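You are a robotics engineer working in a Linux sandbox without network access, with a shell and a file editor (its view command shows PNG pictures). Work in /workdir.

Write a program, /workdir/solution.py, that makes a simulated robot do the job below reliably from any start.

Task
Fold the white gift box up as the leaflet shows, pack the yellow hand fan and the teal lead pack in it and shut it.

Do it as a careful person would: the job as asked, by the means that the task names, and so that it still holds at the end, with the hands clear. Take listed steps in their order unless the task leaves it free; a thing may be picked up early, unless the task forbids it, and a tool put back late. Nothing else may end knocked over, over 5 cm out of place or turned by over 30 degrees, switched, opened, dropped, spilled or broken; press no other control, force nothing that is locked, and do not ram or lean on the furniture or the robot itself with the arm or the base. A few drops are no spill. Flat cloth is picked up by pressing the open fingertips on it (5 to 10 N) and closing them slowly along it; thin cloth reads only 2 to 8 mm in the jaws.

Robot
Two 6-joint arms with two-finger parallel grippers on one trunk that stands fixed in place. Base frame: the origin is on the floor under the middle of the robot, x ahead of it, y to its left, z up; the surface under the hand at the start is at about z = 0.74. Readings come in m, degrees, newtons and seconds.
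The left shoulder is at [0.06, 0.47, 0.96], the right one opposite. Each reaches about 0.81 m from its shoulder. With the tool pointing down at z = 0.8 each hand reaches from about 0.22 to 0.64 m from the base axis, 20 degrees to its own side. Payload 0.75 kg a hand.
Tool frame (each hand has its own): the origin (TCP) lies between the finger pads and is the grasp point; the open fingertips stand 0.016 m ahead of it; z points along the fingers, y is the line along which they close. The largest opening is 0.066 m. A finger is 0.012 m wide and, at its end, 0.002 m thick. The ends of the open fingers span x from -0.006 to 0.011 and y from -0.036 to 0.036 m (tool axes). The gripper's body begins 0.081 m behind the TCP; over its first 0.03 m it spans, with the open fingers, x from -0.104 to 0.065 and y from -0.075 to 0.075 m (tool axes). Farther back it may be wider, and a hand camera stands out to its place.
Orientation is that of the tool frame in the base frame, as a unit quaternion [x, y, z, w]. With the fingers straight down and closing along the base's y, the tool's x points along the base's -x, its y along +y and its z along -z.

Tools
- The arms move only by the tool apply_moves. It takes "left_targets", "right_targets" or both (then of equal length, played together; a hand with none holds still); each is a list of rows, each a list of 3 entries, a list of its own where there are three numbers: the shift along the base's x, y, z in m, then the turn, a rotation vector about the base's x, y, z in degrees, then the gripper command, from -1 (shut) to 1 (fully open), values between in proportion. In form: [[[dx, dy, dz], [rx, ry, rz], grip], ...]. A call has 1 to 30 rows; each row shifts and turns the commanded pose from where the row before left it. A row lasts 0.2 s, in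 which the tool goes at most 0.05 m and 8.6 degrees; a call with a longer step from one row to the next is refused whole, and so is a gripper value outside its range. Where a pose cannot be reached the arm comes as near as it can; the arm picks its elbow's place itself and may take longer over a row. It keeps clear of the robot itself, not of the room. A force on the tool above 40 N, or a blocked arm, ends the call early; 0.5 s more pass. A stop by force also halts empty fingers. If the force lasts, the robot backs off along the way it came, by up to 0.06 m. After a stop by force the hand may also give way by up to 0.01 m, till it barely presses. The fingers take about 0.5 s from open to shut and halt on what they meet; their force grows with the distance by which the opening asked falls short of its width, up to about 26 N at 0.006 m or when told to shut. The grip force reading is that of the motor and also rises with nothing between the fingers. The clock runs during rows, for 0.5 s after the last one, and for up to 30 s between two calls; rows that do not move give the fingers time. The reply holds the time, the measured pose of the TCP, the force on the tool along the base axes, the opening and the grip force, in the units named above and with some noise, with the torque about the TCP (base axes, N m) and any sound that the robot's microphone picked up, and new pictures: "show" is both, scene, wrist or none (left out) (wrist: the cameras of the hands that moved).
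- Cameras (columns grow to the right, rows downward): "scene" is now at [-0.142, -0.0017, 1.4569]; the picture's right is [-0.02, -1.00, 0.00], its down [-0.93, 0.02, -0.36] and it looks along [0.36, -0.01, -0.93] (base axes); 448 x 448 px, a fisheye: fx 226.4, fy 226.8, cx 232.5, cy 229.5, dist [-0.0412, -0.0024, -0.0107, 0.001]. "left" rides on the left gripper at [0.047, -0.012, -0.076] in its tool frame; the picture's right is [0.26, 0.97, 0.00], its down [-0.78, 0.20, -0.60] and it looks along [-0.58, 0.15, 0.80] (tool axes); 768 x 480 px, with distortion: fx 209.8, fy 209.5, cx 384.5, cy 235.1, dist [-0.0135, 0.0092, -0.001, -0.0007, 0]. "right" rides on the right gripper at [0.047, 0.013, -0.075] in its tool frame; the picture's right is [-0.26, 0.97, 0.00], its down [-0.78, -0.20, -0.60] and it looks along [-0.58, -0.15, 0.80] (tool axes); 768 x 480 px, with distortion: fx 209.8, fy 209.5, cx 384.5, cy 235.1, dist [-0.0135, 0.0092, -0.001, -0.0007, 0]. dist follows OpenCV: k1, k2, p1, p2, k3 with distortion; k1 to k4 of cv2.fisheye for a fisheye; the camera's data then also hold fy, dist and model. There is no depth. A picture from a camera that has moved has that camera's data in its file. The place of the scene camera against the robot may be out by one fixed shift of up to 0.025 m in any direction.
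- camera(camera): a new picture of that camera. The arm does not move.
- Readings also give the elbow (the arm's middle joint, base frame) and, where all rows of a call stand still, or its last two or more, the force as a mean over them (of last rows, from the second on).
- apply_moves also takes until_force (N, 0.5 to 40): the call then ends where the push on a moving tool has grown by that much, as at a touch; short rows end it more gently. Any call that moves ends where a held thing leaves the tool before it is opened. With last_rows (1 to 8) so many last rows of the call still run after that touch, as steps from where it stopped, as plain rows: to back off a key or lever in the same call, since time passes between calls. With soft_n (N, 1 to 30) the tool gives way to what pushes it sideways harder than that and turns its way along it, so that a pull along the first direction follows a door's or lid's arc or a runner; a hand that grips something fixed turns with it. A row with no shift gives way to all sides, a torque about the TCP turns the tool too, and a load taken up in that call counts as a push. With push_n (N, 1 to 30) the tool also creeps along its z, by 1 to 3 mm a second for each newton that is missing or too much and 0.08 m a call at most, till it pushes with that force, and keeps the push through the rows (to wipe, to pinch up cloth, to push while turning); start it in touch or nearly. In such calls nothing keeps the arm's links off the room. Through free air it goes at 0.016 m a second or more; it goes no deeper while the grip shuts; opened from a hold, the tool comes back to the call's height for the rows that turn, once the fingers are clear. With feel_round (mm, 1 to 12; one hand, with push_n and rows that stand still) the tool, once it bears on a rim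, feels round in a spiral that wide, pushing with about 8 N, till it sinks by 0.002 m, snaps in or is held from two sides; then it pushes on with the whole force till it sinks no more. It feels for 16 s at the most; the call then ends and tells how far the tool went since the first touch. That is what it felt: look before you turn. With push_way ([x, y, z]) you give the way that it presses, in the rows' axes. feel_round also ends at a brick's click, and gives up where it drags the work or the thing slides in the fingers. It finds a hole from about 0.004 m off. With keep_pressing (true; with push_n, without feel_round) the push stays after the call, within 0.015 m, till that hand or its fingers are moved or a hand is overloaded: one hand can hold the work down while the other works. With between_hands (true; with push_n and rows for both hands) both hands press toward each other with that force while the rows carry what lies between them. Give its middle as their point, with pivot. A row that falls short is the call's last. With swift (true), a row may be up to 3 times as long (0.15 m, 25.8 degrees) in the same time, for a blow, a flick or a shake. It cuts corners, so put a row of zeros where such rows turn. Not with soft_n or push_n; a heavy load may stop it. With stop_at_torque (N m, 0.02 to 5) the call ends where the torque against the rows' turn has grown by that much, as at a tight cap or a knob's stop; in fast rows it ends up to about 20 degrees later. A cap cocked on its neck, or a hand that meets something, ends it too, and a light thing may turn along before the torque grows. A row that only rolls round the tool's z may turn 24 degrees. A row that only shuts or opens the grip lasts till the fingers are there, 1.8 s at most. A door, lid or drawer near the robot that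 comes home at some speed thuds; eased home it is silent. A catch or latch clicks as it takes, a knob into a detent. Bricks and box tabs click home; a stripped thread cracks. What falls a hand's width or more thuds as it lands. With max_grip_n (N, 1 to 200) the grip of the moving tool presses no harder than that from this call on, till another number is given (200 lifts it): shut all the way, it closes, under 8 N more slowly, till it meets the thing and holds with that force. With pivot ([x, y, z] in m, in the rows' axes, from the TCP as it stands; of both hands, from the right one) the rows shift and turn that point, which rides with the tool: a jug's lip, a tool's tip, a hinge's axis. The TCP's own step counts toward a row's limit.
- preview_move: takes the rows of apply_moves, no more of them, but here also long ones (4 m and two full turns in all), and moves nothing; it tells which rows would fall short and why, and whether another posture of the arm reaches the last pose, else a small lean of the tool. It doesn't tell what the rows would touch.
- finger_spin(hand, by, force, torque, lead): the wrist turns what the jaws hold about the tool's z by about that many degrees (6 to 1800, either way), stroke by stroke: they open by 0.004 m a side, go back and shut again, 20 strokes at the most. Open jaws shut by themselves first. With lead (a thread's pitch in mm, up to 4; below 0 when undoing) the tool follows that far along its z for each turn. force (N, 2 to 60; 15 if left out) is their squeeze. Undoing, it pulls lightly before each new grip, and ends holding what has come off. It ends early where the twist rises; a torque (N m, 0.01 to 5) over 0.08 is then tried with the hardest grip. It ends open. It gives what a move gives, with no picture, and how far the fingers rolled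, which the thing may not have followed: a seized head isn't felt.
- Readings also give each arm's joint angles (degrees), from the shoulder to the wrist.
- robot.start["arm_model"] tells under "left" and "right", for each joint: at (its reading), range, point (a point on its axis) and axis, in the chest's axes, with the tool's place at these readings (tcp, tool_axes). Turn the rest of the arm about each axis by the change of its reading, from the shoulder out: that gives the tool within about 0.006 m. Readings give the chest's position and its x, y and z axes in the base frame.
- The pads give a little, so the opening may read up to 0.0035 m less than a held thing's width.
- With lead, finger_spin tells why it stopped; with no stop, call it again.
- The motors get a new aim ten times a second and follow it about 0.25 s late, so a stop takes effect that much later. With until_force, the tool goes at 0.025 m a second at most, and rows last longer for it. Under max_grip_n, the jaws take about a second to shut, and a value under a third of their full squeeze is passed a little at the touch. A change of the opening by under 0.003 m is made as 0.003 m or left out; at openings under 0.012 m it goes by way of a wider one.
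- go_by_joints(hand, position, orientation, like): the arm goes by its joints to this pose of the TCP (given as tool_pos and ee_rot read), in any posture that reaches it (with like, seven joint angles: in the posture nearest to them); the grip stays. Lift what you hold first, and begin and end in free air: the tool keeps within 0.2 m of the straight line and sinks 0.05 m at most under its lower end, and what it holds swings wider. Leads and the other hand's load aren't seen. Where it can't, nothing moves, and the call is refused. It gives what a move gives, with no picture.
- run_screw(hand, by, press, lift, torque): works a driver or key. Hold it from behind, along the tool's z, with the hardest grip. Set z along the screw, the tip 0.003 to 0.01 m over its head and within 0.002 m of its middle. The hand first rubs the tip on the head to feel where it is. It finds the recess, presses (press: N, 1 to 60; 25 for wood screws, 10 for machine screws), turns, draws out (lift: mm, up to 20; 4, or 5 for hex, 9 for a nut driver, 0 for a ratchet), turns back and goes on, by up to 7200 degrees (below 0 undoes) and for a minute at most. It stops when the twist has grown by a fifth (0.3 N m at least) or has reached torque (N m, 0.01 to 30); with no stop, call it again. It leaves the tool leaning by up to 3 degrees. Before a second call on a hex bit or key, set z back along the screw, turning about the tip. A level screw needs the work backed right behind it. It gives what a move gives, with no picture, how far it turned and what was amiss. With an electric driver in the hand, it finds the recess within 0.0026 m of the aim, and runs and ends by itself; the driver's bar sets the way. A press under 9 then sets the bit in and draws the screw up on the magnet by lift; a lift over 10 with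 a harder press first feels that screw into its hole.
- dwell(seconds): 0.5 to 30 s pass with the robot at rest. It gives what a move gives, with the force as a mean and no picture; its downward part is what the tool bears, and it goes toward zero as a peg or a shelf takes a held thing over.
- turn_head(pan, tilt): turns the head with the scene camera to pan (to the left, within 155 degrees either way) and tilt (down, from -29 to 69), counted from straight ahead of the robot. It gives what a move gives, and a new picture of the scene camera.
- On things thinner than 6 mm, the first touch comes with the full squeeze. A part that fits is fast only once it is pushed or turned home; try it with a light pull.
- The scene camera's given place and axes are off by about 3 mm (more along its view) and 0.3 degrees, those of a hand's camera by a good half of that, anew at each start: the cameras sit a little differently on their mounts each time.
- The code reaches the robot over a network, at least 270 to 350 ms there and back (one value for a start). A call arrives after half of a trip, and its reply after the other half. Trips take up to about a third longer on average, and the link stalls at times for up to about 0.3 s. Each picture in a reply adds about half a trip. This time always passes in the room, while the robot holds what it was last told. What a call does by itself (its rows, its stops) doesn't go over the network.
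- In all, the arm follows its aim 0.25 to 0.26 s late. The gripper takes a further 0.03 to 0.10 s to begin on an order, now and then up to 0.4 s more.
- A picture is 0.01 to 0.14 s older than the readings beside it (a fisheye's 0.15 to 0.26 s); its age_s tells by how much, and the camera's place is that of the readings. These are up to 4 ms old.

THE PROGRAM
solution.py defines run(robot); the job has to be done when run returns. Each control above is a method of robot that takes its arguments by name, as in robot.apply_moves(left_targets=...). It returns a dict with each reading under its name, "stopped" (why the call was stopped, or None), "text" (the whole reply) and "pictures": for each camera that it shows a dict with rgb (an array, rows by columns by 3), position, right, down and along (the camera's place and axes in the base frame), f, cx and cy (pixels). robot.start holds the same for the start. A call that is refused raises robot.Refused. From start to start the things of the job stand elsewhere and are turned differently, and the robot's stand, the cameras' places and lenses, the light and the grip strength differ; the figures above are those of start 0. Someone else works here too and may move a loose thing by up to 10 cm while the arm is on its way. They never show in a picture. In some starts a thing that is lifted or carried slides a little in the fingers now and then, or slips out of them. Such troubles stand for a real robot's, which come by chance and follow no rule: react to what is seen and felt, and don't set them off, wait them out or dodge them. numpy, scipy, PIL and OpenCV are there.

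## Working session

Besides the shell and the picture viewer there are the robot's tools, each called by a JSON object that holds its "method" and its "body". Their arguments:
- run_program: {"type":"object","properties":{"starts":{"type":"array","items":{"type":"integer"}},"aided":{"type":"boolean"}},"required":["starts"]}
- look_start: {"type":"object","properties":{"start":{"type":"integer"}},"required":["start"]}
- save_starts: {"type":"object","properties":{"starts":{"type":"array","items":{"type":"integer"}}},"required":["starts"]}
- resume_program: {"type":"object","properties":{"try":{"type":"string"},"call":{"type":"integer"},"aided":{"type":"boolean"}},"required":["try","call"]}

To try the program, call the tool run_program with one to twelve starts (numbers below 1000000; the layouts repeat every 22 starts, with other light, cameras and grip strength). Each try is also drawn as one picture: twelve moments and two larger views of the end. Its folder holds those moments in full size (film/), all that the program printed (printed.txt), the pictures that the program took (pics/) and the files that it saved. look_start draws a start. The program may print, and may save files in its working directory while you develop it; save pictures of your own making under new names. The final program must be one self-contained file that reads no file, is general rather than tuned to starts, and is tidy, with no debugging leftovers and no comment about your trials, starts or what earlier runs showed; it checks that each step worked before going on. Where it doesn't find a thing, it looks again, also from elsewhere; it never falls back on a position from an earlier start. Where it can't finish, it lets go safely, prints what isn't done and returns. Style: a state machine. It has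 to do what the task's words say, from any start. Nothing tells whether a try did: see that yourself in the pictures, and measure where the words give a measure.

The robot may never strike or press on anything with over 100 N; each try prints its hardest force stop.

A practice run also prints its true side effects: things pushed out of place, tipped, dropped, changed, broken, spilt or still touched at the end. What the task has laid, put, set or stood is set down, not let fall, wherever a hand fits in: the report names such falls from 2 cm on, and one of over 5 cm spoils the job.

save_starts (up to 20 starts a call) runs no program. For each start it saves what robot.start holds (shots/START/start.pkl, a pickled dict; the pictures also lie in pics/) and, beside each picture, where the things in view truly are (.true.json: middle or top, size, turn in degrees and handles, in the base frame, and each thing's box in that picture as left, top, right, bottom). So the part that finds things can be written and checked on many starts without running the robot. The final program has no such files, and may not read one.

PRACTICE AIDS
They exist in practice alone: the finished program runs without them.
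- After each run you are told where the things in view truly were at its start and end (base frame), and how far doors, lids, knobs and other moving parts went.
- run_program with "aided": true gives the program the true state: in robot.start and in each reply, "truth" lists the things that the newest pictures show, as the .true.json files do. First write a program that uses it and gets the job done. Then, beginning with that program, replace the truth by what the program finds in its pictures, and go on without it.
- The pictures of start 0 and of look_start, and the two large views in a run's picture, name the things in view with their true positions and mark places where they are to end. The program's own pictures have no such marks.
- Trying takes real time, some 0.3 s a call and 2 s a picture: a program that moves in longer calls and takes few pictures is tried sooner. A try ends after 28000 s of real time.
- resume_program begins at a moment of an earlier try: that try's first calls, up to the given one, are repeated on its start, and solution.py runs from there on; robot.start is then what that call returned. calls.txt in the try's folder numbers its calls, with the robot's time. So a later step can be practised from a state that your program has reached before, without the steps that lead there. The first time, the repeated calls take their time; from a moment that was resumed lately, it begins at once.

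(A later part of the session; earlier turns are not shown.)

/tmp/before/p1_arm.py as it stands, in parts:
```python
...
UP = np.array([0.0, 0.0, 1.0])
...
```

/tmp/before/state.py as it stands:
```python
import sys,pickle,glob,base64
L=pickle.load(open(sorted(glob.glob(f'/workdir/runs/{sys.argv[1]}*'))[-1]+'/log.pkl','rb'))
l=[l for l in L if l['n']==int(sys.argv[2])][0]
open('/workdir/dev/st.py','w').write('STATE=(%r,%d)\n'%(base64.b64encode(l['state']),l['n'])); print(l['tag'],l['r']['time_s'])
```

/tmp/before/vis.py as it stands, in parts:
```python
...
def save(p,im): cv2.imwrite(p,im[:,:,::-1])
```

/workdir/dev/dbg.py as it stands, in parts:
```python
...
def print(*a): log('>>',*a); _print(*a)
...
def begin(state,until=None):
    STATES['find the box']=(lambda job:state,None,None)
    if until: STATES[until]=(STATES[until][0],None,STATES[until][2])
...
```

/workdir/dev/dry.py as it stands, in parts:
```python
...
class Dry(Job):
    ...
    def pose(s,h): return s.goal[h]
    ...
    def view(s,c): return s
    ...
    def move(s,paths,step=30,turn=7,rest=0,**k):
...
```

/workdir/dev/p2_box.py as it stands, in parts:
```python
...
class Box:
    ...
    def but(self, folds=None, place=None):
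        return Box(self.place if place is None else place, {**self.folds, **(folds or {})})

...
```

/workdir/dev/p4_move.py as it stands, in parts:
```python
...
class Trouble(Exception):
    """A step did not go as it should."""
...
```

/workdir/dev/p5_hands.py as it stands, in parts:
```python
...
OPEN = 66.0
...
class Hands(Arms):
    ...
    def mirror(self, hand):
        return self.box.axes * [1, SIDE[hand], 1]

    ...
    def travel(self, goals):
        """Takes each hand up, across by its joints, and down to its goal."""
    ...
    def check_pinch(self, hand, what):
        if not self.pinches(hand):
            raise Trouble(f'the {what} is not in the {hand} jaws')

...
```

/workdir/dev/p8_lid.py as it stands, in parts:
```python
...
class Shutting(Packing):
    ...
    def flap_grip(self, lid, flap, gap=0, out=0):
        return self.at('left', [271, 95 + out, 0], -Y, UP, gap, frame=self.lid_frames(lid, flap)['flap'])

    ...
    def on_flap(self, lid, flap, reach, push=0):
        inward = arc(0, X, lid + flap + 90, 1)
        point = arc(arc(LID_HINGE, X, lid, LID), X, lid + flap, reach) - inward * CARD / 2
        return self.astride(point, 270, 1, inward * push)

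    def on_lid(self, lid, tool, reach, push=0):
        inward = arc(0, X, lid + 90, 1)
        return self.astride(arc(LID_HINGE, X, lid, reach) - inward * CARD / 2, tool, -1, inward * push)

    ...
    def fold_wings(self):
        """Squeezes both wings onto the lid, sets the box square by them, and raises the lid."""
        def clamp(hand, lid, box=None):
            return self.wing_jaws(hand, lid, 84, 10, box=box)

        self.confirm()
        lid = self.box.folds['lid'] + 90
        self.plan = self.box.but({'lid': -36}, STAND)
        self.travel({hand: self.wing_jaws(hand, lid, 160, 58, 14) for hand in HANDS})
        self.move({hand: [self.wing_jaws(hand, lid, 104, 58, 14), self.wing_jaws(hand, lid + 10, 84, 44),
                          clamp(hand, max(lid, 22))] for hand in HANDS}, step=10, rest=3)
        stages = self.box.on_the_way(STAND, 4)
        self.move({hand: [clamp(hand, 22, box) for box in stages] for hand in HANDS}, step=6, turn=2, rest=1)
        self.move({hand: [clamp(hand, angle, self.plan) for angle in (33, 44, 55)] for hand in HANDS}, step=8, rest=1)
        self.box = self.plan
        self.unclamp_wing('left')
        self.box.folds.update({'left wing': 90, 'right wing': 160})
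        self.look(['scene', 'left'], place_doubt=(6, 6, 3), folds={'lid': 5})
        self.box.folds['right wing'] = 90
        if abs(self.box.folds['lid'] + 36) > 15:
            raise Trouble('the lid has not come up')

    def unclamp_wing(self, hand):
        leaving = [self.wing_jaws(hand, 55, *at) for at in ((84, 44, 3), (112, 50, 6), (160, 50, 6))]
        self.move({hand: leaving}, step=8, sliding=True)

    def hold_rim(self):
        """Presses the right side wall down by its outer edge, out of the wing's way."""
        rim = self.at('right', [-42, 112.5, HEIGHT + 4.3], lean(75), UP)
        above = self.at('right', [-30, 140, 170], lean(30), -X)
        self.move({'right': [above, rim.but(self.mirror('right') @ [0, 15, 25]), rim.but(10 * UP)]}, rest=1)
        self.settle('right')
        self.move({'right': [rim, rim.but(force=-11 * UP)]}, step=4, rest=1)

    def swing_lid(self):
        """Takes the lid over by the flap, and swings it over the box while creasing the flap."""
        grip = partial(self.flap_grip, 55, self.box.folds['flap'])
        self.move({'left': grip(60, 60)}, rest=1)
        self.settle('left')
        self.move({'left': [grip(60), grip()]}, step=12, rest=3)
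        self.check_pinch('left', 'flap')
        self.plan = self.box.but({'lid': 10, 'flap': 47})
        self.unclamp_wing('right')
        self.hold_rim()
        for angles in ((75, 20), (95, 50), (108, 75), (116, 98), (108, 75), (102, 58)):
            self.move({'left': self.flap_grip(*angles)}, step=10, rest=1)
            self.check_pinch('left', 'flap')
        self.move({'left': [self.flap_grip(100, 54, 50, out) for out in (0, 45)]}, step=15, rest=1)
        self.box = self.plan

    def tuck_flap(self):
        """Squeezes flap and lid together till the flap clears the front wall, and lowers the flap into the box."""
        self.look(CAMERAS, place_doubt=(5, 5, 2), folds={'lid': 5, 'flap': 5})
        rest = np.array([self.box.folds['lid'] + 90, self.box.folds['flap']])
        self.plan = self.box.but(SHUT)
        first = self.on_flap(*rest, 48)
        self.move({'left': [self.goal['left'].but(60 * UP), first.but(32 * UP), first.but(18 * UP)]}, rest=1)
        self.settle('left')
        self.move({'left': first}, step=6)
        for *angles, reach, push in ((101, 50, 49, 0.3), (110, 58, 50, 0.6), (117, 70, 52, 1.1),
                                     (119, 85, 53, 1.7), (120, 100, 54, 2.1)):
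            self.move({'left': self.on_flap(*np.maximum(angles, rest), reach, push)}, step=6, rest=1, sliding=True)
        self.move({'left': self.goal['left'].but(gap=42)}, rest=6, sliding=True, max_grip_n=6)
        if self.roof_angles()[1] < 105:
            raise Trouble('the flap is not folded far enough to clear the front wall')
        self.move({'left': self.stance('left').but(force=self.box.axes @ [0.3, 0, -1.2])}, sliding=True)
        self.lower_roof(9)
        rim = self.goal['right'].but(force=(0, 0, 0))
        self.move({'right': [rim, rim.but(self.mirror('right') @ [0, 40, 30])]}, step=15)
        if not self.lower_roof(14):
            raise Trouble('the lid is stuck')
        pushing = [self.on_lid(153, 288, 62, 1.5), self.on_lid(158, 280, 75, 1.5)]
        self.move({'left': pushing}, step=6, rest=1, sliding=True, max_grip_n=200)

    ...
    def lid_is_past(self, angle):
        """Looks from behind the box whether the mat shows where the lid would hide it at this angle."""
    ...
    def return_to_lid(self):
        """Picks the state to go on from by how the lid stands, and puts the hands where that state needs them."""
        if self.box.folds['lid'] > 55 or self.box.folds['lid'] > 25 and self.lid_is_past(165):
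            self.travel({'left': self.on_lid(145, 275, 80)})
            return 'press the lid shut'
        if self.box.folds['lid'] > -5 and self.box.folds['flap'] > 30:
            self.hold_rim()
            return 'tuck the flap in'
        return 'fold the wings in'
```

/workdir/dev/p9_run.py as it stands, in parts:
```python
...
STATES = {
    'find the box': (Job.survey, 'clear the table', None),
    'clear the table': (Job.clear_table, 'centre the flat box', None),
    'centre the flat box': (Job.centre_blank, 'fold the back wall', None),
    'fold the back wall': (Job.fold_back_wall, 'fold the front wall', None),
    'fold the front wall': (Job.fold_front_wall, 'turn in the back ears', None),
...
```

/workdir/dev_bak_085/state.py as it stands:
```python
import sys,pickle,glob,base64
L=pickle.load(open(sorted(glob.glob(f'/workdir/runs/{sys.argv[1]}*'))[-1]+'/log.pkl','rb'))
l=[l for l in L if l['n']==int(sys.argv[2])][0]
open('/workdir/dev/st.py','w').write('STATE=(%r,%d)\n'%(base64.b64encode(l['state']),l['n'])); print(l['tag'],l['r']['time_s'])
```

```bash
cd /workdir; ls runs/087_start110/ runs/087_start110/film runs/087_start110/pics | head -120 | tr '\n' ' '; cat dev/p2_box.py; cat dev/p9_run.py
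```

```text
runs/087_start110/: calls.txt dbg.txt film film.png log.pkl pics printed.txt solution.py  runs/087_start110/film: 00_0s.png 01_43s.png 02_84s.png 03_140s.png 04_217s.png 05_313s.png 06_489s.png 07_636s.png 08_715s.png 09_806s.png 10_887s.png 11_975s.png  runs/087_start110/pics: 000_left.json 000_left.png 000_right.json 000_right.png 000_scene.json 000_scene.png 003_scene.json 003_scene.png 004_left.json 004_left.png 004_right.json 004_right.png 005_left.json 005_left.png 005_right.json 005_right.png 007_left.json 007_left.png 007_right.json 007_right.png 008_left.json 008_left.png 008_right.json 008_right.png 011_scene.json 011_scene.png 012_left.json 012_left.png 013_right.json 013_right.png 015_scene.json 015_scene.png 016_left.json 016_left.png 017_right.json 017_right.png 019_left.json 019_left.png 022_left.json 022_left.png 041_right.json 041_right.png 064_left.json 064_left.png 071_left.json 071_left.png 115_right.json 115_right.png 121_left.json 121_left.png 122_right.json 122_right.png 126_right.json 126_right.png 143_left.json 143_left.png 144_right.json 144_right.png 156_left.json 156_left.png 157_right.json 157_right.png 170_left.json 170_left.png 171_right.json 171_right.png 179_left.json 179_left.png 180_right.json 180_right.png 183_left.json 183_left.png 207_right.json 207_right.png 230_left.json 230_left.png 231_right.json 231_right.png 234_right.json 234_right.png 266_left.json 266_left.png 267_right.json 267_right.png 269_right.json 269_right.png 271_right.json 271_right.png 273_left.json 273_left.png 289_left.json 289_left.png 290_right.json 290_right.png 292_left.json # ---------------------------------------------------------------- the box
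# Box frame: origin under the middle of the floor, x toward the lid, y to the left.

CARD = 1.5
HALF_W, HALF_L, HEIGHT = 53.5, 118.2, 75.0


def _panels():
    """name -> (parent, point on the hinge, way the flat panel runs from the hinge, outline)."""
    def both(half):
        return half + [(x, -y) for x, y in half[::-1]]

    ear = [(126.5, 116), (124.5, 139), (112.5, 164), (58, 164), (55.3, 160), (55.3, 116)]
    wing = [(229, 110), (204, 175.5), (175, 175.5), (158, 165), (146, 152), (136, 137), (131, 123), (129.5, 110)]
    panels = {
        'floor': (None, (0, 0), (0, 0), both([(-53.5, 118.2), (53.5, 118.2)])),
        'front': ('floor', (-53.5, 0), (-1, 0), both([(-128.5, 116), (-53.5, 116)])),
        'back': ('floor', (53.5, 0), (1, 0), both([(53.5, 116), (128.5, 116)])),
        'lid': ('back', (128.5, 0), (1, 0), both([(128.5, 110), (233, 110)])),
        'flap': ('lid', (233, 0), (1, 0), both([(233, 106.5), (281, 106.5), (296, 100), (302.5, 85)])),
    }
    for hand, s in SIDE.items():
        for name, parent, y, outline in (
                ('front ear', 'front', 116, [(-x, y) for x, y in ear]),
                ('back ear', 'back', 116, ear),
                ('wing', 'lid', 110, wing),
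                ('outer', 'floor', 118.2, [(-54, 118.2), (-54, 193.3), (54, 193.3), (54, 118.2)]),
                ('top', hand + ' outer', 193.3, [(-51.5, 193.3), (-51.5, 198), (51.5, 198), (51.5, 193.3)]),
                ('inner', hand + ' top', 198, [(-51, 198), (-48.5, 271.5), (48.5, 271.5), (51, 198)])):
            panels[hand + ' ' + name] = (parent, (0, s * y), (0, s), [(x, s * y) for x, y in outline])
    return {name: (parent, np.array([*hinge, 0.0]), np.array([*out, 0.0]), np.array(outline, float))
            for name, (parent, hinge, out, outline) in panels.items()}


PANELS = _panels()
NAMES = list(PANELS)
FOLDS = NAMES[1:]


def _edge_samples():
    """Points along the panels' edges: panel number, place, outward direction and whether it is a cut edge."""
    rows = []
    for i, (parent, hinge, out, outline) in enumerate(PANELS.values()):
        hinges = [(hinge, out)] + [p[1:3] for p in PANELS.values() if p[0] == NAMES[i]]
        for a, b in zip(outline, np.roll(outline, -1, axis=0)):
            length = np.linalg.norm(b - a)
            normal = unit([b[1] - a[1], a[0] - b[0]])
            normal *= np.sign(normal @ (a - outline.mean(0)))
            if length < 10:
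                continue
            for t in np.arange(3, length - 2, 5) / length:
                at = a + t * (b - a)
                crease = any(abs((at - h[:2]) @ o[:2]) < 0.5 and o.any() for h, o in hinges)
                notch = at[0] < -128 and abs(at[1]) < 12
                tab = abs(at[1]) > 271 and 17 < abs(at[0]) < 39
                if not notch and not tab:
                    rows.append((i, *at, *normal, not crease))
    rows = np.array(rows)
    flat = np.zeros((len(rows), 1))
    return rows[:, 0].astype(int), np.c_[rows[:, 1:3], flat], np.c_[rows[:, 3:5], flat], rows[:, 5] > 0


EDGE_PANEL, EDGE_AT, EDGE_OUT, EDGE_CUT = _edge_samples()


def lineage(name):
    return [name] + lineage(PANELS[name][0]) if name else []


CARRIES = np.array([[fold in lineage(name) for fold in FOLDS] for name in NAMES])


class Box:
    """Where the box lies (x, y, yaw) and how far each crease is folded."""

    def __init__(self, place, folds=None):
        self.place = np.array(place, float)
        self.folds = dict(folds or dict.fromkeys(FOLDS, 0.0))

    def but(self, folds=None, place=None):
        return Box(self.place if place is None else place, {**self.folds, **(folds or {})})

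    def on_the_way(self, place, count):
        """The box at so many even stages of a slide to another place."""
        return [self.but(place=stage) for stage in np.linspace(self.place, place, count)]

    @property
    def axes(self):
        return rot_z(self.place[2])

    def point(self, x, y, z):
        return self.axes @ [x, y, z] + [self.place[0], self.place[1], TABLE]

    def local(self, p):
        return (p - self.point(0, 0, 0)) @ self.axes

    def frames(self):
        """name -> (R, t) that takes a point of the flat blank's middle plane to the room."""
        frames = {'floor': (self.axes, self.point(0, 0, CARD / 2))}
        for name in FOLDS:
            parent, hinge, out, _ = PANELS[name]
            R, t = frames[parent]
            turn = (rot_y(-out[0] * self.folds[name]) if out[0] else rot_x(out[1] * self.folds[name]))
            frames[name] = (R @ turn, t + R @ (hinge - turn @ hinge))
        return frames


def first_hit(frames, origin, through):
    """How far each ray from origin goes till it meets card, as a share of the way to its point `through`."""
    nearest = np.full(len(through), np.inf)
    for name, (R, t) in frames.items():
        start, way = (origin - t) @ R, (through - origin) @ R
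        share = -start[2] / np.where(np.abs(way[:, 2]) < 1e-9, 1e-9, way[:, 2])
        at = start[:2] + share[:, None] * way[:, :2]
        outline = PANELS[name][3]
        side = np.roll(outline, -1, axis=0) - outline
        cross = side[:, 0] * (at[:, 1:] - outline[:, 1]) - side[:, 1] * (at[:, :1] - outline[:, 0])
        inside = ((cross >= 0).all(1) | (cross <= 0).all(1)) & (share > 0)
        nearest = np.where(inside, np.minimum(nearest, share), nearest)
    return nearest



# ---------------------------------------------------------------- the state machine

class Job(Shutting):

    def back_off(self):
        """Puts back what is carried, lets go of the box, and draws both hands back along their fingers."""
        self.recover(HANDS)
        grip, self.load = self.load, None
        if grip and self.holds(grip):
            self.travel({grip.hand: grip.pose(grip.place, 0, LOW)})
            self.put_down(grip, grip.place)
        paths = {}
        for hand in HANDS:
            pose = self.pose(hand).but(gap=min(self.gap(hand) + 16, OPEN))
            paths[hand] = [pose, within_reach(hand, pose.but(-60 * pose.axes[:, 2] * (pose.tip[2] < TABLE + 250)))]
        self.move({hand: path[0] for hand, path in paths.items()}, rest=2, sliding=True, max_grip_n=200)
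        self.move(paths, step=15, sliding=True)
        if self.box:
            self.go_aside(*HANDS)

    def take_stock(self):
        """Backs off, and finds out how the box stands now."""
        self.back_off()
        if self.box:
            changing = [name for name in FOLDS if abs(self.plan.folds[name] - self.box.folds[name]) > 15]
            self.inspect(CAMERAS, changing, trust=0)

    def has_strayed(self):
        return (np.abs(self.box.place - WORK) > ([50, 65, 15] if self.latched else [30, 35, 10])).any()

    def regroup(self):
        """After trouble: takes stock, and tries once to fetch the box back if it has strayed while its lid is open."""
        self.take_stock()
        if 'back' in self.creased and self.box.folds['lid'] < -60 and self.has_strayed():
            hand = min(HANDS, key=self.way_to_wing)
            try:
                self.take_wing(hand)
                self.carry(hand, WORK)
                self.confirm()
            except Trouble:
                self.take_stock()


def step(action, *arguments):
    return lambda job: action(job, *arguments)


# state: (action, next state, state after trouble if not the same).
# An action raises Trouble where a check fails, and may name the next state itself.
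STATES = {
    'find the box': (Job.survey, 'clear the table', None),
    'clear the table': (Job.clear_table, 'centre the flat box', None),
    'centre the flat box': (Job.centre_blank, 'fold the back wall', None),
    'fold the back wall': (Job.fold_back_wall, 'fold the front wall', None),
    'fold the front wall': (Job.fold_front_wall, 'turn in the back ears', None),
    'turn in the back ears': (step(Job.turn_in_ears, 'back'), 'turn in the front ears', None),
    'turn in the front ears': (step(Job.turn_in_ears, 'front'), 'squeeze the front ears', None),
    'squeeze the front ears': (Job.squeeze_front_ears, 'fold the left side', None),
    'fold the left side': (step(Job.fold_side, 'left'), 'fold the right side', None),
    'fold the right side': (step(Job.fold_side, 'right'), 'pack the lead pack', None),
    'pack the lead pack': (step(Job.pack, LEAD_PACK), 'pack the hand fan', None),
    'pack the hand fan': (step(Job.pack, HAND_FAN), 'fold the wings in', None),
    'fold the wings in': (Job.fold_wings, 'swing the lid over', 'return to the lid'),
    'swing the lid over': (Job.swing_lid, 'tuck the flap in', 'return to the lid'),
    'tuck the flap in': (Job.tuck_flap, 'press the lid shut', 'return to the lid'),
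    'press the lid shut': (Job.press_lid, None, 'return to the lid'),
    'return to the lid': (Job.return_to_lid, 'fold the wings in', None),
}
TRIES = 4


def still_to_do(state):
    return [state] + still_to_do(STATES[state][1]) if state else []


def run(robot):
    job, state, troubles, upset = Job(robot), 'find the box', Counter(), False
    while state and troubles[state] < TRIES:
        action, following, fallback = STATES[state]
        try:
            if upset:
                job.regroup()
            upset = False
            state = action(job) or following
        except Trouble as trouble:
            print(f'Trouble in "{state}": {trouble}.')
            troubles[state] += 1
            upset = True
            if troubles[state] < TRIES:
                state = fallback or state
    if state is None:
        print('Done: the box is folded, packed and shut.')
        return
    try:
        job.back_off()
    except Trouble as trouble:
        print(f'The hands could not be taken clear: {trouble}.')
    print('Not done: ' + ', '.join(still_to_do(state)) + '.')
```

```bash
cd /workdir; ls runs/087_start110/pics | tail -n 70 | grep png | tr '\n' ' '; python3 - <<'E'
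from PIL import Image
import glob
fs=sorted(glob.glob('runs/087_start110/pics/*_right.png'))
print(fs[-14:])
E
cat runs/087_start110/calls.txt | sed -n '370,400p' | cut -c1-200
```

```text
351_right.png 378_left.png 379_right.png 385_scene.png 386_left.png 387_right.png 390_left.png 394_scene.png 395_left.png 396_right.png 417_scene.png 418_left.png 419_right.png 421_left.png 425_scene.png 426_left.png 427_right.png 452_left.png 453_right.png 459_scene.png 460_left.png 461_right.png 464_left.png 472_scene.png 473_left.png 474_right.png 476_left.png 483_scene.png 484_left.png 485_right.png 487_left.png 494_scene.png 495_left.png 496_right.png 499_left.png ['runs/087_start110/pics/301_right.png', 'runs/087_start110/pics/317_right.png', 'runs/087_start110/pics/324_right.png', 'runs/087_start110/pics/351_right.png', 'runs/087_start110/pics/379_right.png', 'runs/087_start110/pics/387_right.png', 'runs/087_start110/pics/396_right.png', 'runs/087_start110/pics/419_right.png', 'runs/087_start110/pics/427_right.png', 'runs/087_start110/pics/453_right.png', 'runs/087_start110/pics/461_right.png', 'runs/087_start110/pics/474_right.png', 'runs/087_start110/pics/485_right.png', 'runs/087_start110/pics/496_right.png']
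370 806.7 s camera
371 814.5 s apply_moves
372 814.8 s camera
373 820.4 s apply_moves
374 827.2 s apply_moves
375 829.5 s apply_moves
376 829.8 s camera
377 830.2 s camera
378 830.7 s camera
379 835.0 s apply_moves
380 836.4 s apply_moves
381 837.8 s apply_moves
382 839.0 s apply_moves
383 840.2 s apply_moves
384 841.4 s apply_moves
385 843.0 s apply_moves
386 844.7 s apply_moves
387 848.7 s apply_moves
388 849.7 s apply_moves
389 850.9 s apply_moves
390 852.1 s apply_moves
391 853.3 s apply_moves
392 854.5 s apply_moves
393 856.7 s apply_moves
394 858.9 s apply_moves
395 860.3 s apply_moves
396 861.9 s apply_moves
397 863.4 s apply_moves
398 864.8 s apply_moves
399 868.6 s dwell
400 871.0 s apply_moves
```

```bash
cd /workdir; python3 - <<'E'
from PIL import Image
d='runs/087_start110/pics/'
a=Image.open(d+'427_right.png').crop((200,120,600,420)); b=Image.open(d+'324_right.png').crop((200,120,600,420))
c=Image.open('runs/087_start110/film/10_887s.png'); print(c.size); c=c.resize((400,300))
W=Image.new('RGB',(1200,300)); W.paste(b,(0,0)); W.paste(a,(400,0)); W.paste(c,(800,0)); W.save('v.png')
E
```

```text
(640, 400)
```

View /workdir/v.png

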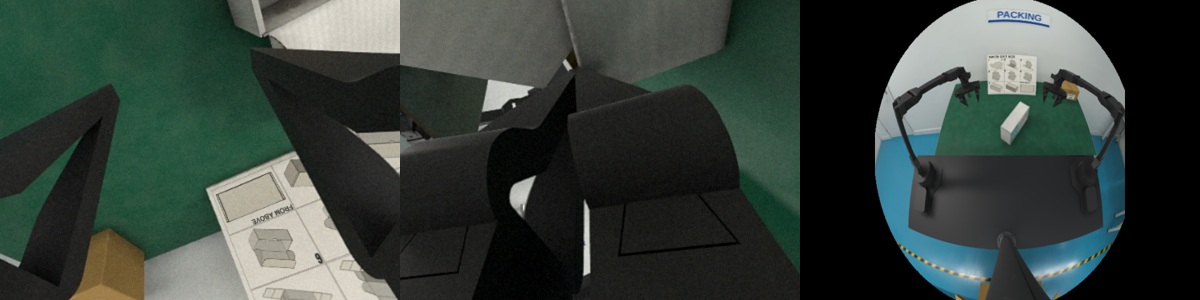

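```bash
cd /workdir; cat mr; cat dev/dbg.py; cat dev/b9.py; cat dev/b1.py; cat dev/dall
```

```text
#!/bin/bash
# mr BODY [RUN CALL] : build with the debug harness, optionally from a saved moment
cd /workdir/dev; ST=""
if [ -n "$2" ]; then python3 state.py $2 $3; ST=st.py; fi
../mk p[1-9]*_*.py $ST dbg.py $1.py

import pickle,time,traceback,sys,base64
np.set_printoptions(precision=1,suppress=True,linewidth=200)
def short(n): return n if ' ' not in n else ''.join(w[0] for w in n.split())
TN={'back wall':'back','front wall':'front','lid':'lid','tuck flap':'flap'}
for _h in HANDS:
    for a,b in(('front ear','front ear'),('back ear','back ear'),('lid wing','wing'),('outer wall','outer'),('wall top','top'),('inner wall','inner')): TN[_h+' '+a]=_h+' '+b
def caller():
    f=sys._getframe(2); n=[]
    while f and len(n)<2:
        if f.f_code.co_name[0]not in'_<' and f.f_code.co_name not in('move','call','view','body','run','run_path','act','go_aside','inspect','roof_angles','lies_still','pinches'): n.append(f.f_code.co_name[:10])
        f=f.f_back
    return '<'.join(n)
OUT=[]; M=[]
def log(*a): OUT.append(' '.join(map(str,a)))
Plain=Job; _ft=find_thing; _print=print
def find_thing(t,v,*a,**k):
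    q,p=_ft(t,v,*a,**k); m=M[0]; tr=[x for k,x in m.tt.items() if t.name.split()[-1] in k]
    log('  . seen',t.name,v.name,'%.2f'%q,p,'err %s'%(p[:2]-m.gauge[:2]-np.array(tr[0]['centre'][:2])*1000) if tr and p is not None else ''); return q,p
def print(*a): log('>>',*a); _print(*a)
class Job(Plain):
    KEEP=('aim','lean','trim','clicks','latched','near','far','creased','tf','tb','tt','gauge')
    def __init__(s,robot):
        s.n0=0; s.log=[]; s.tag=''; s.tf={}; s.tb=None; s.last={}; s.tt={}; s.gauge=np.zeros(3); M[:]=[s]; s.hook=None
        Plain.__init__(s,robot); s.t0=time.time(); s.truth(robot.start)
        if 'STATE' in globals(): s.restore(*STATE[min(STATE,key=lambda t:abs(t-robot.start['time_s']))])
        body(s)
    @property
    def n(s): return s.n0+len(s.log)
    def truth(s,r):
        for t in r.get('truth') or []:
            n=t['name'].replace('white gift box','').strip(); s.tt[n]=t
            if 'now' in t: s.tf[TN.get(n,n)]=t['now']
            if n=='': s.tb=(round(t['centre'][0]*1000),round(t['centre'][1]*1000),t['yaw']+90,t.get('tilt'))
    def changes(s):
        now={short(k):round(v) for k,v in s.tf.items()}; now['box']=s.tb
        for n,t in s.tt.items():
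            if 'fan' in n or 'pack' in n: now[n.split()[-1]]=tuple(round(c*1000) for c in t['centre'])+(round(t['yaw']),round(t.get('tilt') or 0))
        d={k:v for k,v in now.items() if (s.last.get(k) is None or np.abs(np.array(v[:5],float)-s.last[k]).max()>1.5 if k in('box','fan','pack') else abs(v-s.last.get(k,0))>1)}; s.last.update(d)
        return ' '.join('%s=%s'%kv for kv in sorted(d.items())).replace(', ',',')
    def call(s,control,**a):
        s.tag=caller()
        if s.hook: s.hook(s,control,a)
        r=Plain.call(s,control,**a); s.truth(r)
        s.log.append(dict(tag=s.tag,control=control,r=r,goal={h:vars(g) for h,g in s.goal.items()},error=dict(s.sight.error),tf=dict(s.tf),tb=s.tb,tt=dict(s.tt),n=s.n+1,gauge=s.gauge,state=pickle.dumps(s.state())))
        snd=[l for l in r['text'].split('\n') if 'sound' in l or 'click' in l or 'hear' in l or 'reach' in l]
        if snd or r['stopped']: log('  !!',s.n,r['stopped'],snd)
        return r
    def move(s,paths,**k):
        Plain.move(s,paths,**k); c=s.changes() if s.tb else ''; t=''
        for h in paths:
            if s.box is None: break
            p=s.pose(h); e=(p.tip-s.goal[h].tip)@s.mirror(h)
            if 'travel' not in s.tag or np.abs(e).max()>6: t+=' %s e%s'%(h[0],e.round().astype(int))+(' w%.1f'%p.gap if s.goal[h].gap<10 and p.gap>.3 else '')
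        if t or c: log('#%d'%s.n,s.tag+t,'|',c)
    def pinches(s,h):
        ok=Plain.pinches(s,h)
        if not ok: log('  . MISSED',caller())
        return ok
    def roof_angles(s):
        r=Plain.roof_angles(s); log('  . roof %.0f %.0f'%r); return r
    def tell(s,what):
        b=s.box
        if s.log: s.log[-1]['state']=pickle.dumps(s.state())
        log('  '+what,s.n,'t%.0f'%s.reply['time_s'],b.place.round(),'err %s'%(b.place-s.gauge-s.tb[:3]) if s.tb else '',' '.join('%s=%.0f'%(short(f),a)+('/%.0f'%s.tf[f] if f in s.tf else '') for f,a in b.folds.items() if abs(a)>5 and f not in s.latched))
    def fit(s,views,box,*a,**k):
        n=Plain.fit(s,views,box,*a,**k); s.fits=getattr(s,'fits',[])[-2:]+[(n,box,views)]; return n
    def look(s,*a,**k): Plain.look(s,*a,**k); s.tell('look(%d)'%s.fits[-1][0])
    def inspect(s,cameras,*a,**k):
        s.fits=[]; Plain.inspect(s,cameras,*a,**k); O=Outlines(s.fits[0][2])
        s.tell('insp(%s)'%' '.join('%d+%d%s'%(n,O.score(b),'*'*(b is s.box)) for n,b,_ in s.fits))
    def state(s):
        d={k:getattr(s,k) for k in s.KEEP}
        d.update(goal={h:vars(g) for h,g in s.goal.items()},error=s.sight.error,box=s.box and vars(s.box),plan=s.plan and vars(s.plan),same=s.box is s.plan,places={t.name:p for t,p in s.places.items()}); return d
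    def restore(s,blob,n):
        d=pickle.loads(base64.b64decode(blob)); s.n0=n
        s.goal={h:Pose(**g) for h,g in d['goal'].items()}; s.sight.error=d['error']; s.box=Box(**d['box']); s.plan=s.box if d.get('same',1) else Box(**d['plan'])
        vars(s).update({k:d[k] for k in s.KEEP if k in d}); s.places={t:d['places'][t.name] for t in THINGS if d['places'].get(t.name) is not None}; s.changes()
        if 'latched' not in d: s.latched={f for f,a in s.box.folds.items() if a==90 and f not in('lid','flap') and 'wing' not in f}
    def done(s):
        if s.log: s.log[-1]['state']=pickle.dumps(s.state())
        pickle.dump(s.log,open('log.pkl','wb')); open('dbg.txt','w').write('\n'.join(OUT)+'\n'); _print('n%d'%s.n,'real %.0f'%(time.time()-s.t0),s.tb,'lid=%.0f'%s.tf.get('lid',0))
_fit=Sight.fit
def fit_logged(s,*a,**k):
    n=_fit(s,*a,**k)
    if k.get('learn'):
        m=M[0]; m.gauge=a[1].place-m.tb[:3] if m.tb else m.gauge; log('  survey',n,a[1].place,'gauge',m.gauge)
    return n
Sight.fit=fit_logged
def wrap_state(name,action):
    def act(job):
        job.now=name; log('==',name,job.n,'t%.0f'%job.reply['time_s'])
        if job.log: job.log[-1]['state']=pickle.dumps(job.state())
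        return action(job)
    return act
for _k,(_a,*_r) in list(STATES.items()): STATES[_k]=(wrap_state(_k,_a),*_r)
def begin(state,until=None):
    STATES['find the box']=(lambda job:state,None,None)
    if until: STATES[until]=(STATES[until][0],None,STATES[until][2])
_run=run
def run(robot):
    try: _run(robot)
    except Exception: print(traceback.format_exc().strip().split('\n')[-1][:200],[f.name+':%d'%f.lineno for f in traceback.extract_tb(sys.exc_info()[2])][1:])
    finally: M[0].done()
def body(m): begin('swing the lid over')
def body(m): pass
#!/bin/bash
# dall LAYOUTS STEPS : dry runs, two at a time
cd /workdir; echo $1 | tr ',' '\n' | xargs -P2 -I{} sh -c "OMP_NUM_THREADS=1 timeout 120 python3 dev/dry.py {} '$2' > /tmp/dry_{}.txt 2>&1"; for i in $(echo $1 | tr ',' ' '); do grep -v '^time' /tmp/dry_$i.txt | cut -c1-220; done
```

```bash
cd /workdir; cp -r dev dev_bak_087; python3 - <<'E'
p='dev/p8_lid.py'; s=open(p).read()
s=s.replace('''        self.move({'right': [rim, rim.but(force=-11 * UP)]}, step=4, rest=1)
''','''        self.move({'right': [rim, rim.but(force=-11 * UP)]}, step=4, rest=1)

    def check_rim(self):
        if self.goal['right'].tip[2] - self.pose('right').tip[2] > 10:
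            raise Trouble('the right hand has slipped off the rim')
''')
s=s.replace('''        grip = partial(self.flap_grip, 55, self.box.folds['flap'])
''','''        flap = self.box.folds['flap']
        grip = partial(self.flap_grip, self.box.folds['lid'] + 90, flap)
''')
s=s.replace('''        self.unclamp_wing('right')
        self.hold_rim()
        for angles in ((75, 20), (95, 50), (108, 75), (116, 98), (108, 75), (102, 58)):
            self.move({'left': self.flap_grip(*angles)}, step=10, rest=1)
            self.check_pinch('left', 'flap')
''','''        if self.goal['right'].gap < OPEN:
            self.unclamp_wing('right')
        self.hold_rim()
        for angles in ((75, np.clip(flap, 20, 50)), (95, 50), (108, 75), (116, 98), (108, 75), (102, 58)):
            self.move({'left': self.flap_grip(*angles)}, step=10, rest=1)
            self.check_pinch('left', 'flap')
            self.check_rim()
''')
s=s.replace('''            self.move({'left': self.on_flap(*np.maximum(angles, rest), reach, push)}, step=6, rest=1, sliding=True)
''','''            self.move({'left': self.on_flap(*np.maximum(angles, rest), reach, push)}, step=6, rest=1, sliding=True)
            self.check_rim()
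''')
s=s.replace('''        if self.box.folds['lid'] > 55 or self.box.folds['lid'] > 25 and self.lid_is_past(165):
            self.travel({'left': self.on_lid(145, 275, 80)})
            return 'press the lid shut'
        if self.box.folds['lid'] > -5 and self.box.folds['flap'] > 30:
            self.hold_rim()
            return 'tuck the flap in'
''','''        lid = self.box.folds['lid'] + 90
        if lid > 145 or lid > 115 and self.lid_is_past(165):
            self.travel({'left': self.on_lid(145, 275, 80)})
            return 'press the lid shut'
        if lid > 85:
            self.travel({'left': self.flap_grip(lid, self.box.folds['flap'], 60, 60)})
            return 'swing the lid over'
''')
open(p,'w').write(s)
E
cat > dev/b20.py <<'E'
def hook_test(m):
    rim = m.goal['right'].but(force=(0, 0, 0))
    m.move({'right': rim}, step=15, rest=1, show='both', sliding=True)
    for k in (0.25,0.5,1):
        m.move({'right': rim.but(m.mirror('right') @ [0, 40*k, 30*k])}, step=15, rest=1, show='both', sliding=True)
        m.view('left')
    m.move({'right': m.goal['right'].but(gap=10)}, rest=4, show='both', sliding=True)
    m.move({'right': m.goal['right'].but(gap=30)}, rest=4, show='both', sliding=True)
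def body(m):
    if m.n0>380: STATES['find the box']=(hook_test,None,None)
    else: begin('return to the lid')
E
cat dev/state.py; ./mr b20 087_start110,087_start110 339,392
```

```text
import sys,pickle,glob,base64
S={}
for run,n in zip(sys.argv[1].split(','),sys.argv[2].split(',')):
    L=pickle.load(open(sorted(glob.glob(f'/workdir/runs/{run}*'))[-1]+'/log.pkl','rb'))
    l=[l for l in L if l['n']==int(n)][0]; S[l['r']['time_s']]=(base64.b64encode(l['state']),l['n']); print(l['tag'],l['r']['time_s'])
open('/workdir/dev/st.py','w').write('STATE=%r\n'%S)
take_stock<regroup 739.5
lower_roof<tuck_flap 854.5
```

{"method": "resume_program", "body": {"try": "087_start110", "call": 392, "aided": true}}

```text
start 110: the program ran to its end; ended at 867 s after 9 calls; force stops 0; side effects: gift box flap is still touched; gift box right roll is still touched; picture: runs/088_start110/film.png
truly, at the start (base frame, m): white gift box middle [0.365, -0.142, 0.741], turned -119.0 degrees; yellow hand fan middle [0.522, 0.285, 0.774], turned -55.0 degrees; white gift box inside top [0.369, -0.144, 0.742], turned -119.0 degrees; teal lead pack middle [0.352, -0.448, 0.751], turned 29.0 degrees; white gift box left front ear middle [0.356, 0.023, 0.741], turned to -0.0 degrees (shut 90.0, open 0.0); white gift box left outer wall middle [0.442, -0.006, 0.741], turned to -0.0 degrees (shut 90.0, open 0.0); white gift box left wall top middle [0.462, 0.028, 0.741], turned to 0.0 degrees (shut 90.0, open 0.0); white gift box right back ear middle [0.374, -0.308, 0.741], turned to 0.0 degrees (shut 90.0, open 0.0); white gift box right lid wing middle [0.455, -0.351, 0.741], turned to 0.0 degrees (shut 90.0, open 0.0); white gift box left inner wall middle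 [0.481, 0.063, 0.741], turned to 0.0 degrees (shut 90.0, open 0.0); white gift box front wall middle [0.286, -0.097, 0.741], turned to -0.0 degrees (shut 90.0, open 0.0); white gift box back wall middle [0.445, -0.187, 0.741], turned to -0.0 degrees (shut 90.0, open 0.0); white gift box lid middle [0.523, -0.231, 0.741], turned to -0.0 degrees (shut 90.0, open 0.0); white gift box right outer wall middle [0.288, -0.278, 0.741], turned to -0.0 degrees (shut 90.0, open 0.0); white gift box right wall top middle [0.269, -0.313, 0.741], turned to 0.0 degrees (shut 90.0, open 0.0); white gift box left back ear middle [0.512, -0.064, 0.741], turned to 0.0 degrees (shut 90.0, open 0.0)
truly, at the end (base frame, m): white gift box middle [0.413, -0.039, 0.753], turned -96.0 degrees; white gift box tuck flap middle [0.384, -0.036, 0.835], turned to 102.5 degrees (shut 90.0, open 0.0); white gift box right wall top middle [0.418, -0.157, 0.827], turned to 73.3 degrees (shut 90.0, open 0.0); white gift box lid middle [0.439, -0.042, 0.841], turned to 73.0 degrees (shut 90.0, open 0.0); white gift box right lid wing middle [0.413, -0.15, 0.817], turned to 90.6 degrees (shut 90.0, open 0.0); white gift box front wall middle [0.37, -0.034, 0.801], turned to 90.5 degrees (shut 90.0, open 0.0); white gift box right inner wall middle [0.41, -0.153, 0.792], turned to 106.0 degrees (shut 90.0, open 0.0); white gift box right outer wall middle [0.409, -0.158, 0.79], turned to 89.8 degrees (shut 90.0, open 0.0); white gift box left wall top middle [0.443, 0.074, 0.826], turned to 87.7 degrees (shut 90.0, open 0.0); white gift box left inner wall middle [0.435, 0.073, 0.79], turned to 91.7 degrees (shut 90.0, open 0.0); white gift box left outer wall middle [0.435, 0.078, 0.79], turned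 to 89.7 degrees (shut 90.0, open 0.0); white gift box back wall middle [0.475, -0.046, 0.777], turned to 88.7 degrees (shut 90.0, open 0.0); gift box leaflet middle [0.82, -0.056, 0.873], turned -90.0 degrees
truly, parts that move: white gift box left front ear turns from 90 (shut) to 0 (open) degrees: -0 at the start, -75.5 to 164.3 on the way, 89.5 at the end; white gift box left outer wall turns from 90 (shut) to 0 (open) degrees: -0 at the start, -0.7 to 90.3 on the way, 89.7 at the end; white gift box left wall top turns from 90 (shut) to 0 (open) degrees: 0 at the start, -3.7 to 93.4 on the way, 87.7 at the end; white gift box right back ear turns from 90 (shut) to 0 (open) degrees: 0 at the start, -72.8 to 153.9 on the way, 89.5 at the end; white gift box right lid wing turns from 90 (shut) to 0 (open) degrees: 0 at the start, 0 to 172 on the way, 90.6 at the end; white gift box left inner wall turns from 90 (shut) to 0 (open) degrees: 0 at the start, 0 to 107.5 on the way, 91.7 at the end; white gift box front wall turns from 90 (shut) to 0 (open) degrees: -0 at the start, -0 to 163.7 on the way, 90.5 at the end; white gift box back wall turns from 90 (shut) to 0 (open) degrees: -0 at the start, -0 to 165.1 on the way, 88.7 at the end
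Done: the box is folded, packed and shut.
n401 real 39 (413, -39, -6.0, 13) lid=73
```

{"method": "resume_program", "body": {"try": "087_start110", "call": 339, "aided": true}}

```text
start 110: the program ran to its end; ended at 973 s after 103 calls; force stops 0; side effects: none; picture: runs/089_start110/film.png
truly, at the start (base frame, m): white gift box middle [0.365, -0.142, 0.741], turned -119.0 degrees; yellow hand fan middle [0.522, 0.285, 0.774], turned -55.0 degrees; white gift box inside top [0.369, -0.144, 0.742], turned -119.0 degrees; teal lead pack middle [0.352, -0.448, 0.751], turned 29.0 degrees; white gift box left front ear middle [0.356, 0.023, 0.741], turned to -0.0 degrees (shut 90.0, open 0.0); white gift box left outer wall middle [0.442, -0.006, 0.741], turned to -0.0 degrees (shut 90.0, open 0.0); white gift box left wall top middle [0.462, 0.028, 0.741], turned to 0.0 degrees (shut 90.0, open 0.0); white gift box right back ear middle [0.374, -0.308, 0.741], turned to 0.0 degrees (shut 90.0, open 0.0); white gift box right lid wing middle [0.455, -0.351, 0.741], turned to 0.0 degrees (shut 90.0, open 0.0); white gift box left inner wall middle [0.481, 0.063, 0.741], turned to 0.0 degrees (shut 90.0, open 0.0); white gift box front wall middle [0.286, -0.097, 0.741], turned to -0.0 degrees (shut 90.0, open 0.0); white gift box back wall middle [0.445, -0.187, 0.741], turned to -0.0 degrees (shut 90.0, open 0.0); white gift box lid middle [0.523, -0.231, 0.741], turned to -0.0 degrees (shut 90.0, open 0.0); white gift box right outer wall middle [0.288, -0.278, 0.741], turned to -0.0 degrees (shut 90.0, open 0.0); white gift box right wall top middle [0.269, -0.313, 0.741], turned to 0.0 degrees (shut 90.0, open 0.0); white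 gift box left back ear middle [0.512, -0.064, 0.741], turned to 0.0 degrees (shut 90.0, open 0.0)
truly, at the end (base frame, m): white gift box middle [0.428, 0.0, 0.741], turned -98.0 degrees; white gift box left wall top middle [0.443, 0.116, 0.816], turned to 87.5 degrees (shut 90.0, open 0.0); white gift box right wall top middle [0.413, -0.115, 0.816], turned to 91.4 degrees (shut 90.0, open 0.0); white gift box left lid wing middle [0.443, 0.107, 0.786], turned to 94.5 degrees (shut 90.0, open 0.0); white gift box left outer wall middle [0.444, 0.118, 0.779], turned to 89.7 degrees (shut 90.0, open 0.0); white gift box left inner wall middle [0.443, 0.113, 0.779], turned to 91.9 degrees (shut 90.0, open 0.0); white gift box right lid wing middle [0.415, -0.108, 0.786], turned to 90.6 degrees (shut 90.0, open 0.0); white gift box right outer wall middle [0.412, -0.117, 0.779], turned to 89.7 degrees (shut 90.0, open 0.0); white gift box right inner wall middle [0.413, -0.112, 0.779], turned to 88.0 degrees (shut 90.0, open 0.0); white gift box left back ear middle [0.472, 0.112, 0.776], turned to 89.5 degrees (shut 90.0, open 0.0); white gift box lid middle [0.428, 0.0, 0.814], turned to 91.3 degrees (shut 90.0, open 0.0); white gift box back wall middle [0.48, -0.007, 0.779], turned to 91.0 degrees (shut 90.0, open 0.0); white gift box front wall middle [0.375, 0.008, 0.778], turned to 89.4 degrees (shut 90.0, open 0.0); gift box leaflet middle [0.82, -0.056, 0.873], turned -90.0 degrees
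truly, parts that move: white gift box left front ear turns from 90 (shut) to 0 (open) degrees: -0 at the start, -75.5 to 164.3 on the way, 89.5 at the end; white gift box left outer wall turns from 90 (shut) to 0 (open) degrees: -0 at the start, -0.7 to 90.3 on the way, 89.7 at the end; white gift box left wall top turns from 90 (shut) to 0 (open) degrees: 0 at the start, -3.7 to 93.4 on the way, 87.5 at the end; white gift box right back ear turns from 90 (shut) to 0 (open) degrees: 0 at the start, -72.8 to 153.9 on the way, 89.5 at the end; white gift box right lid wing turns from 90 (shut) to 0 (open) degrees: 0 at the start, 0 to 172 on the way, 90.6 at the end; white gift box left inner wall turns from 90 (shut) to 0 (open) degrees: 0 at the start, 0 to 107.5 on the way, 91.9 at the end; white gift box front wall turns from 90 (shut) to 0 (open) degrees: -0 at the start, -0 to 163.7 on the way, 89.4 at the end; white gift box back wall turns from 90 (shut) to 0 (open) degrees: -0 at the start, -0 to 165.1 on the way, 91 at the end
Trouble in "press the lid shut": the lid has sprung open.
Done: the box is folded, packed and shut.
n442 real 280 (428, 0, -8.0, 0) lid=91
```

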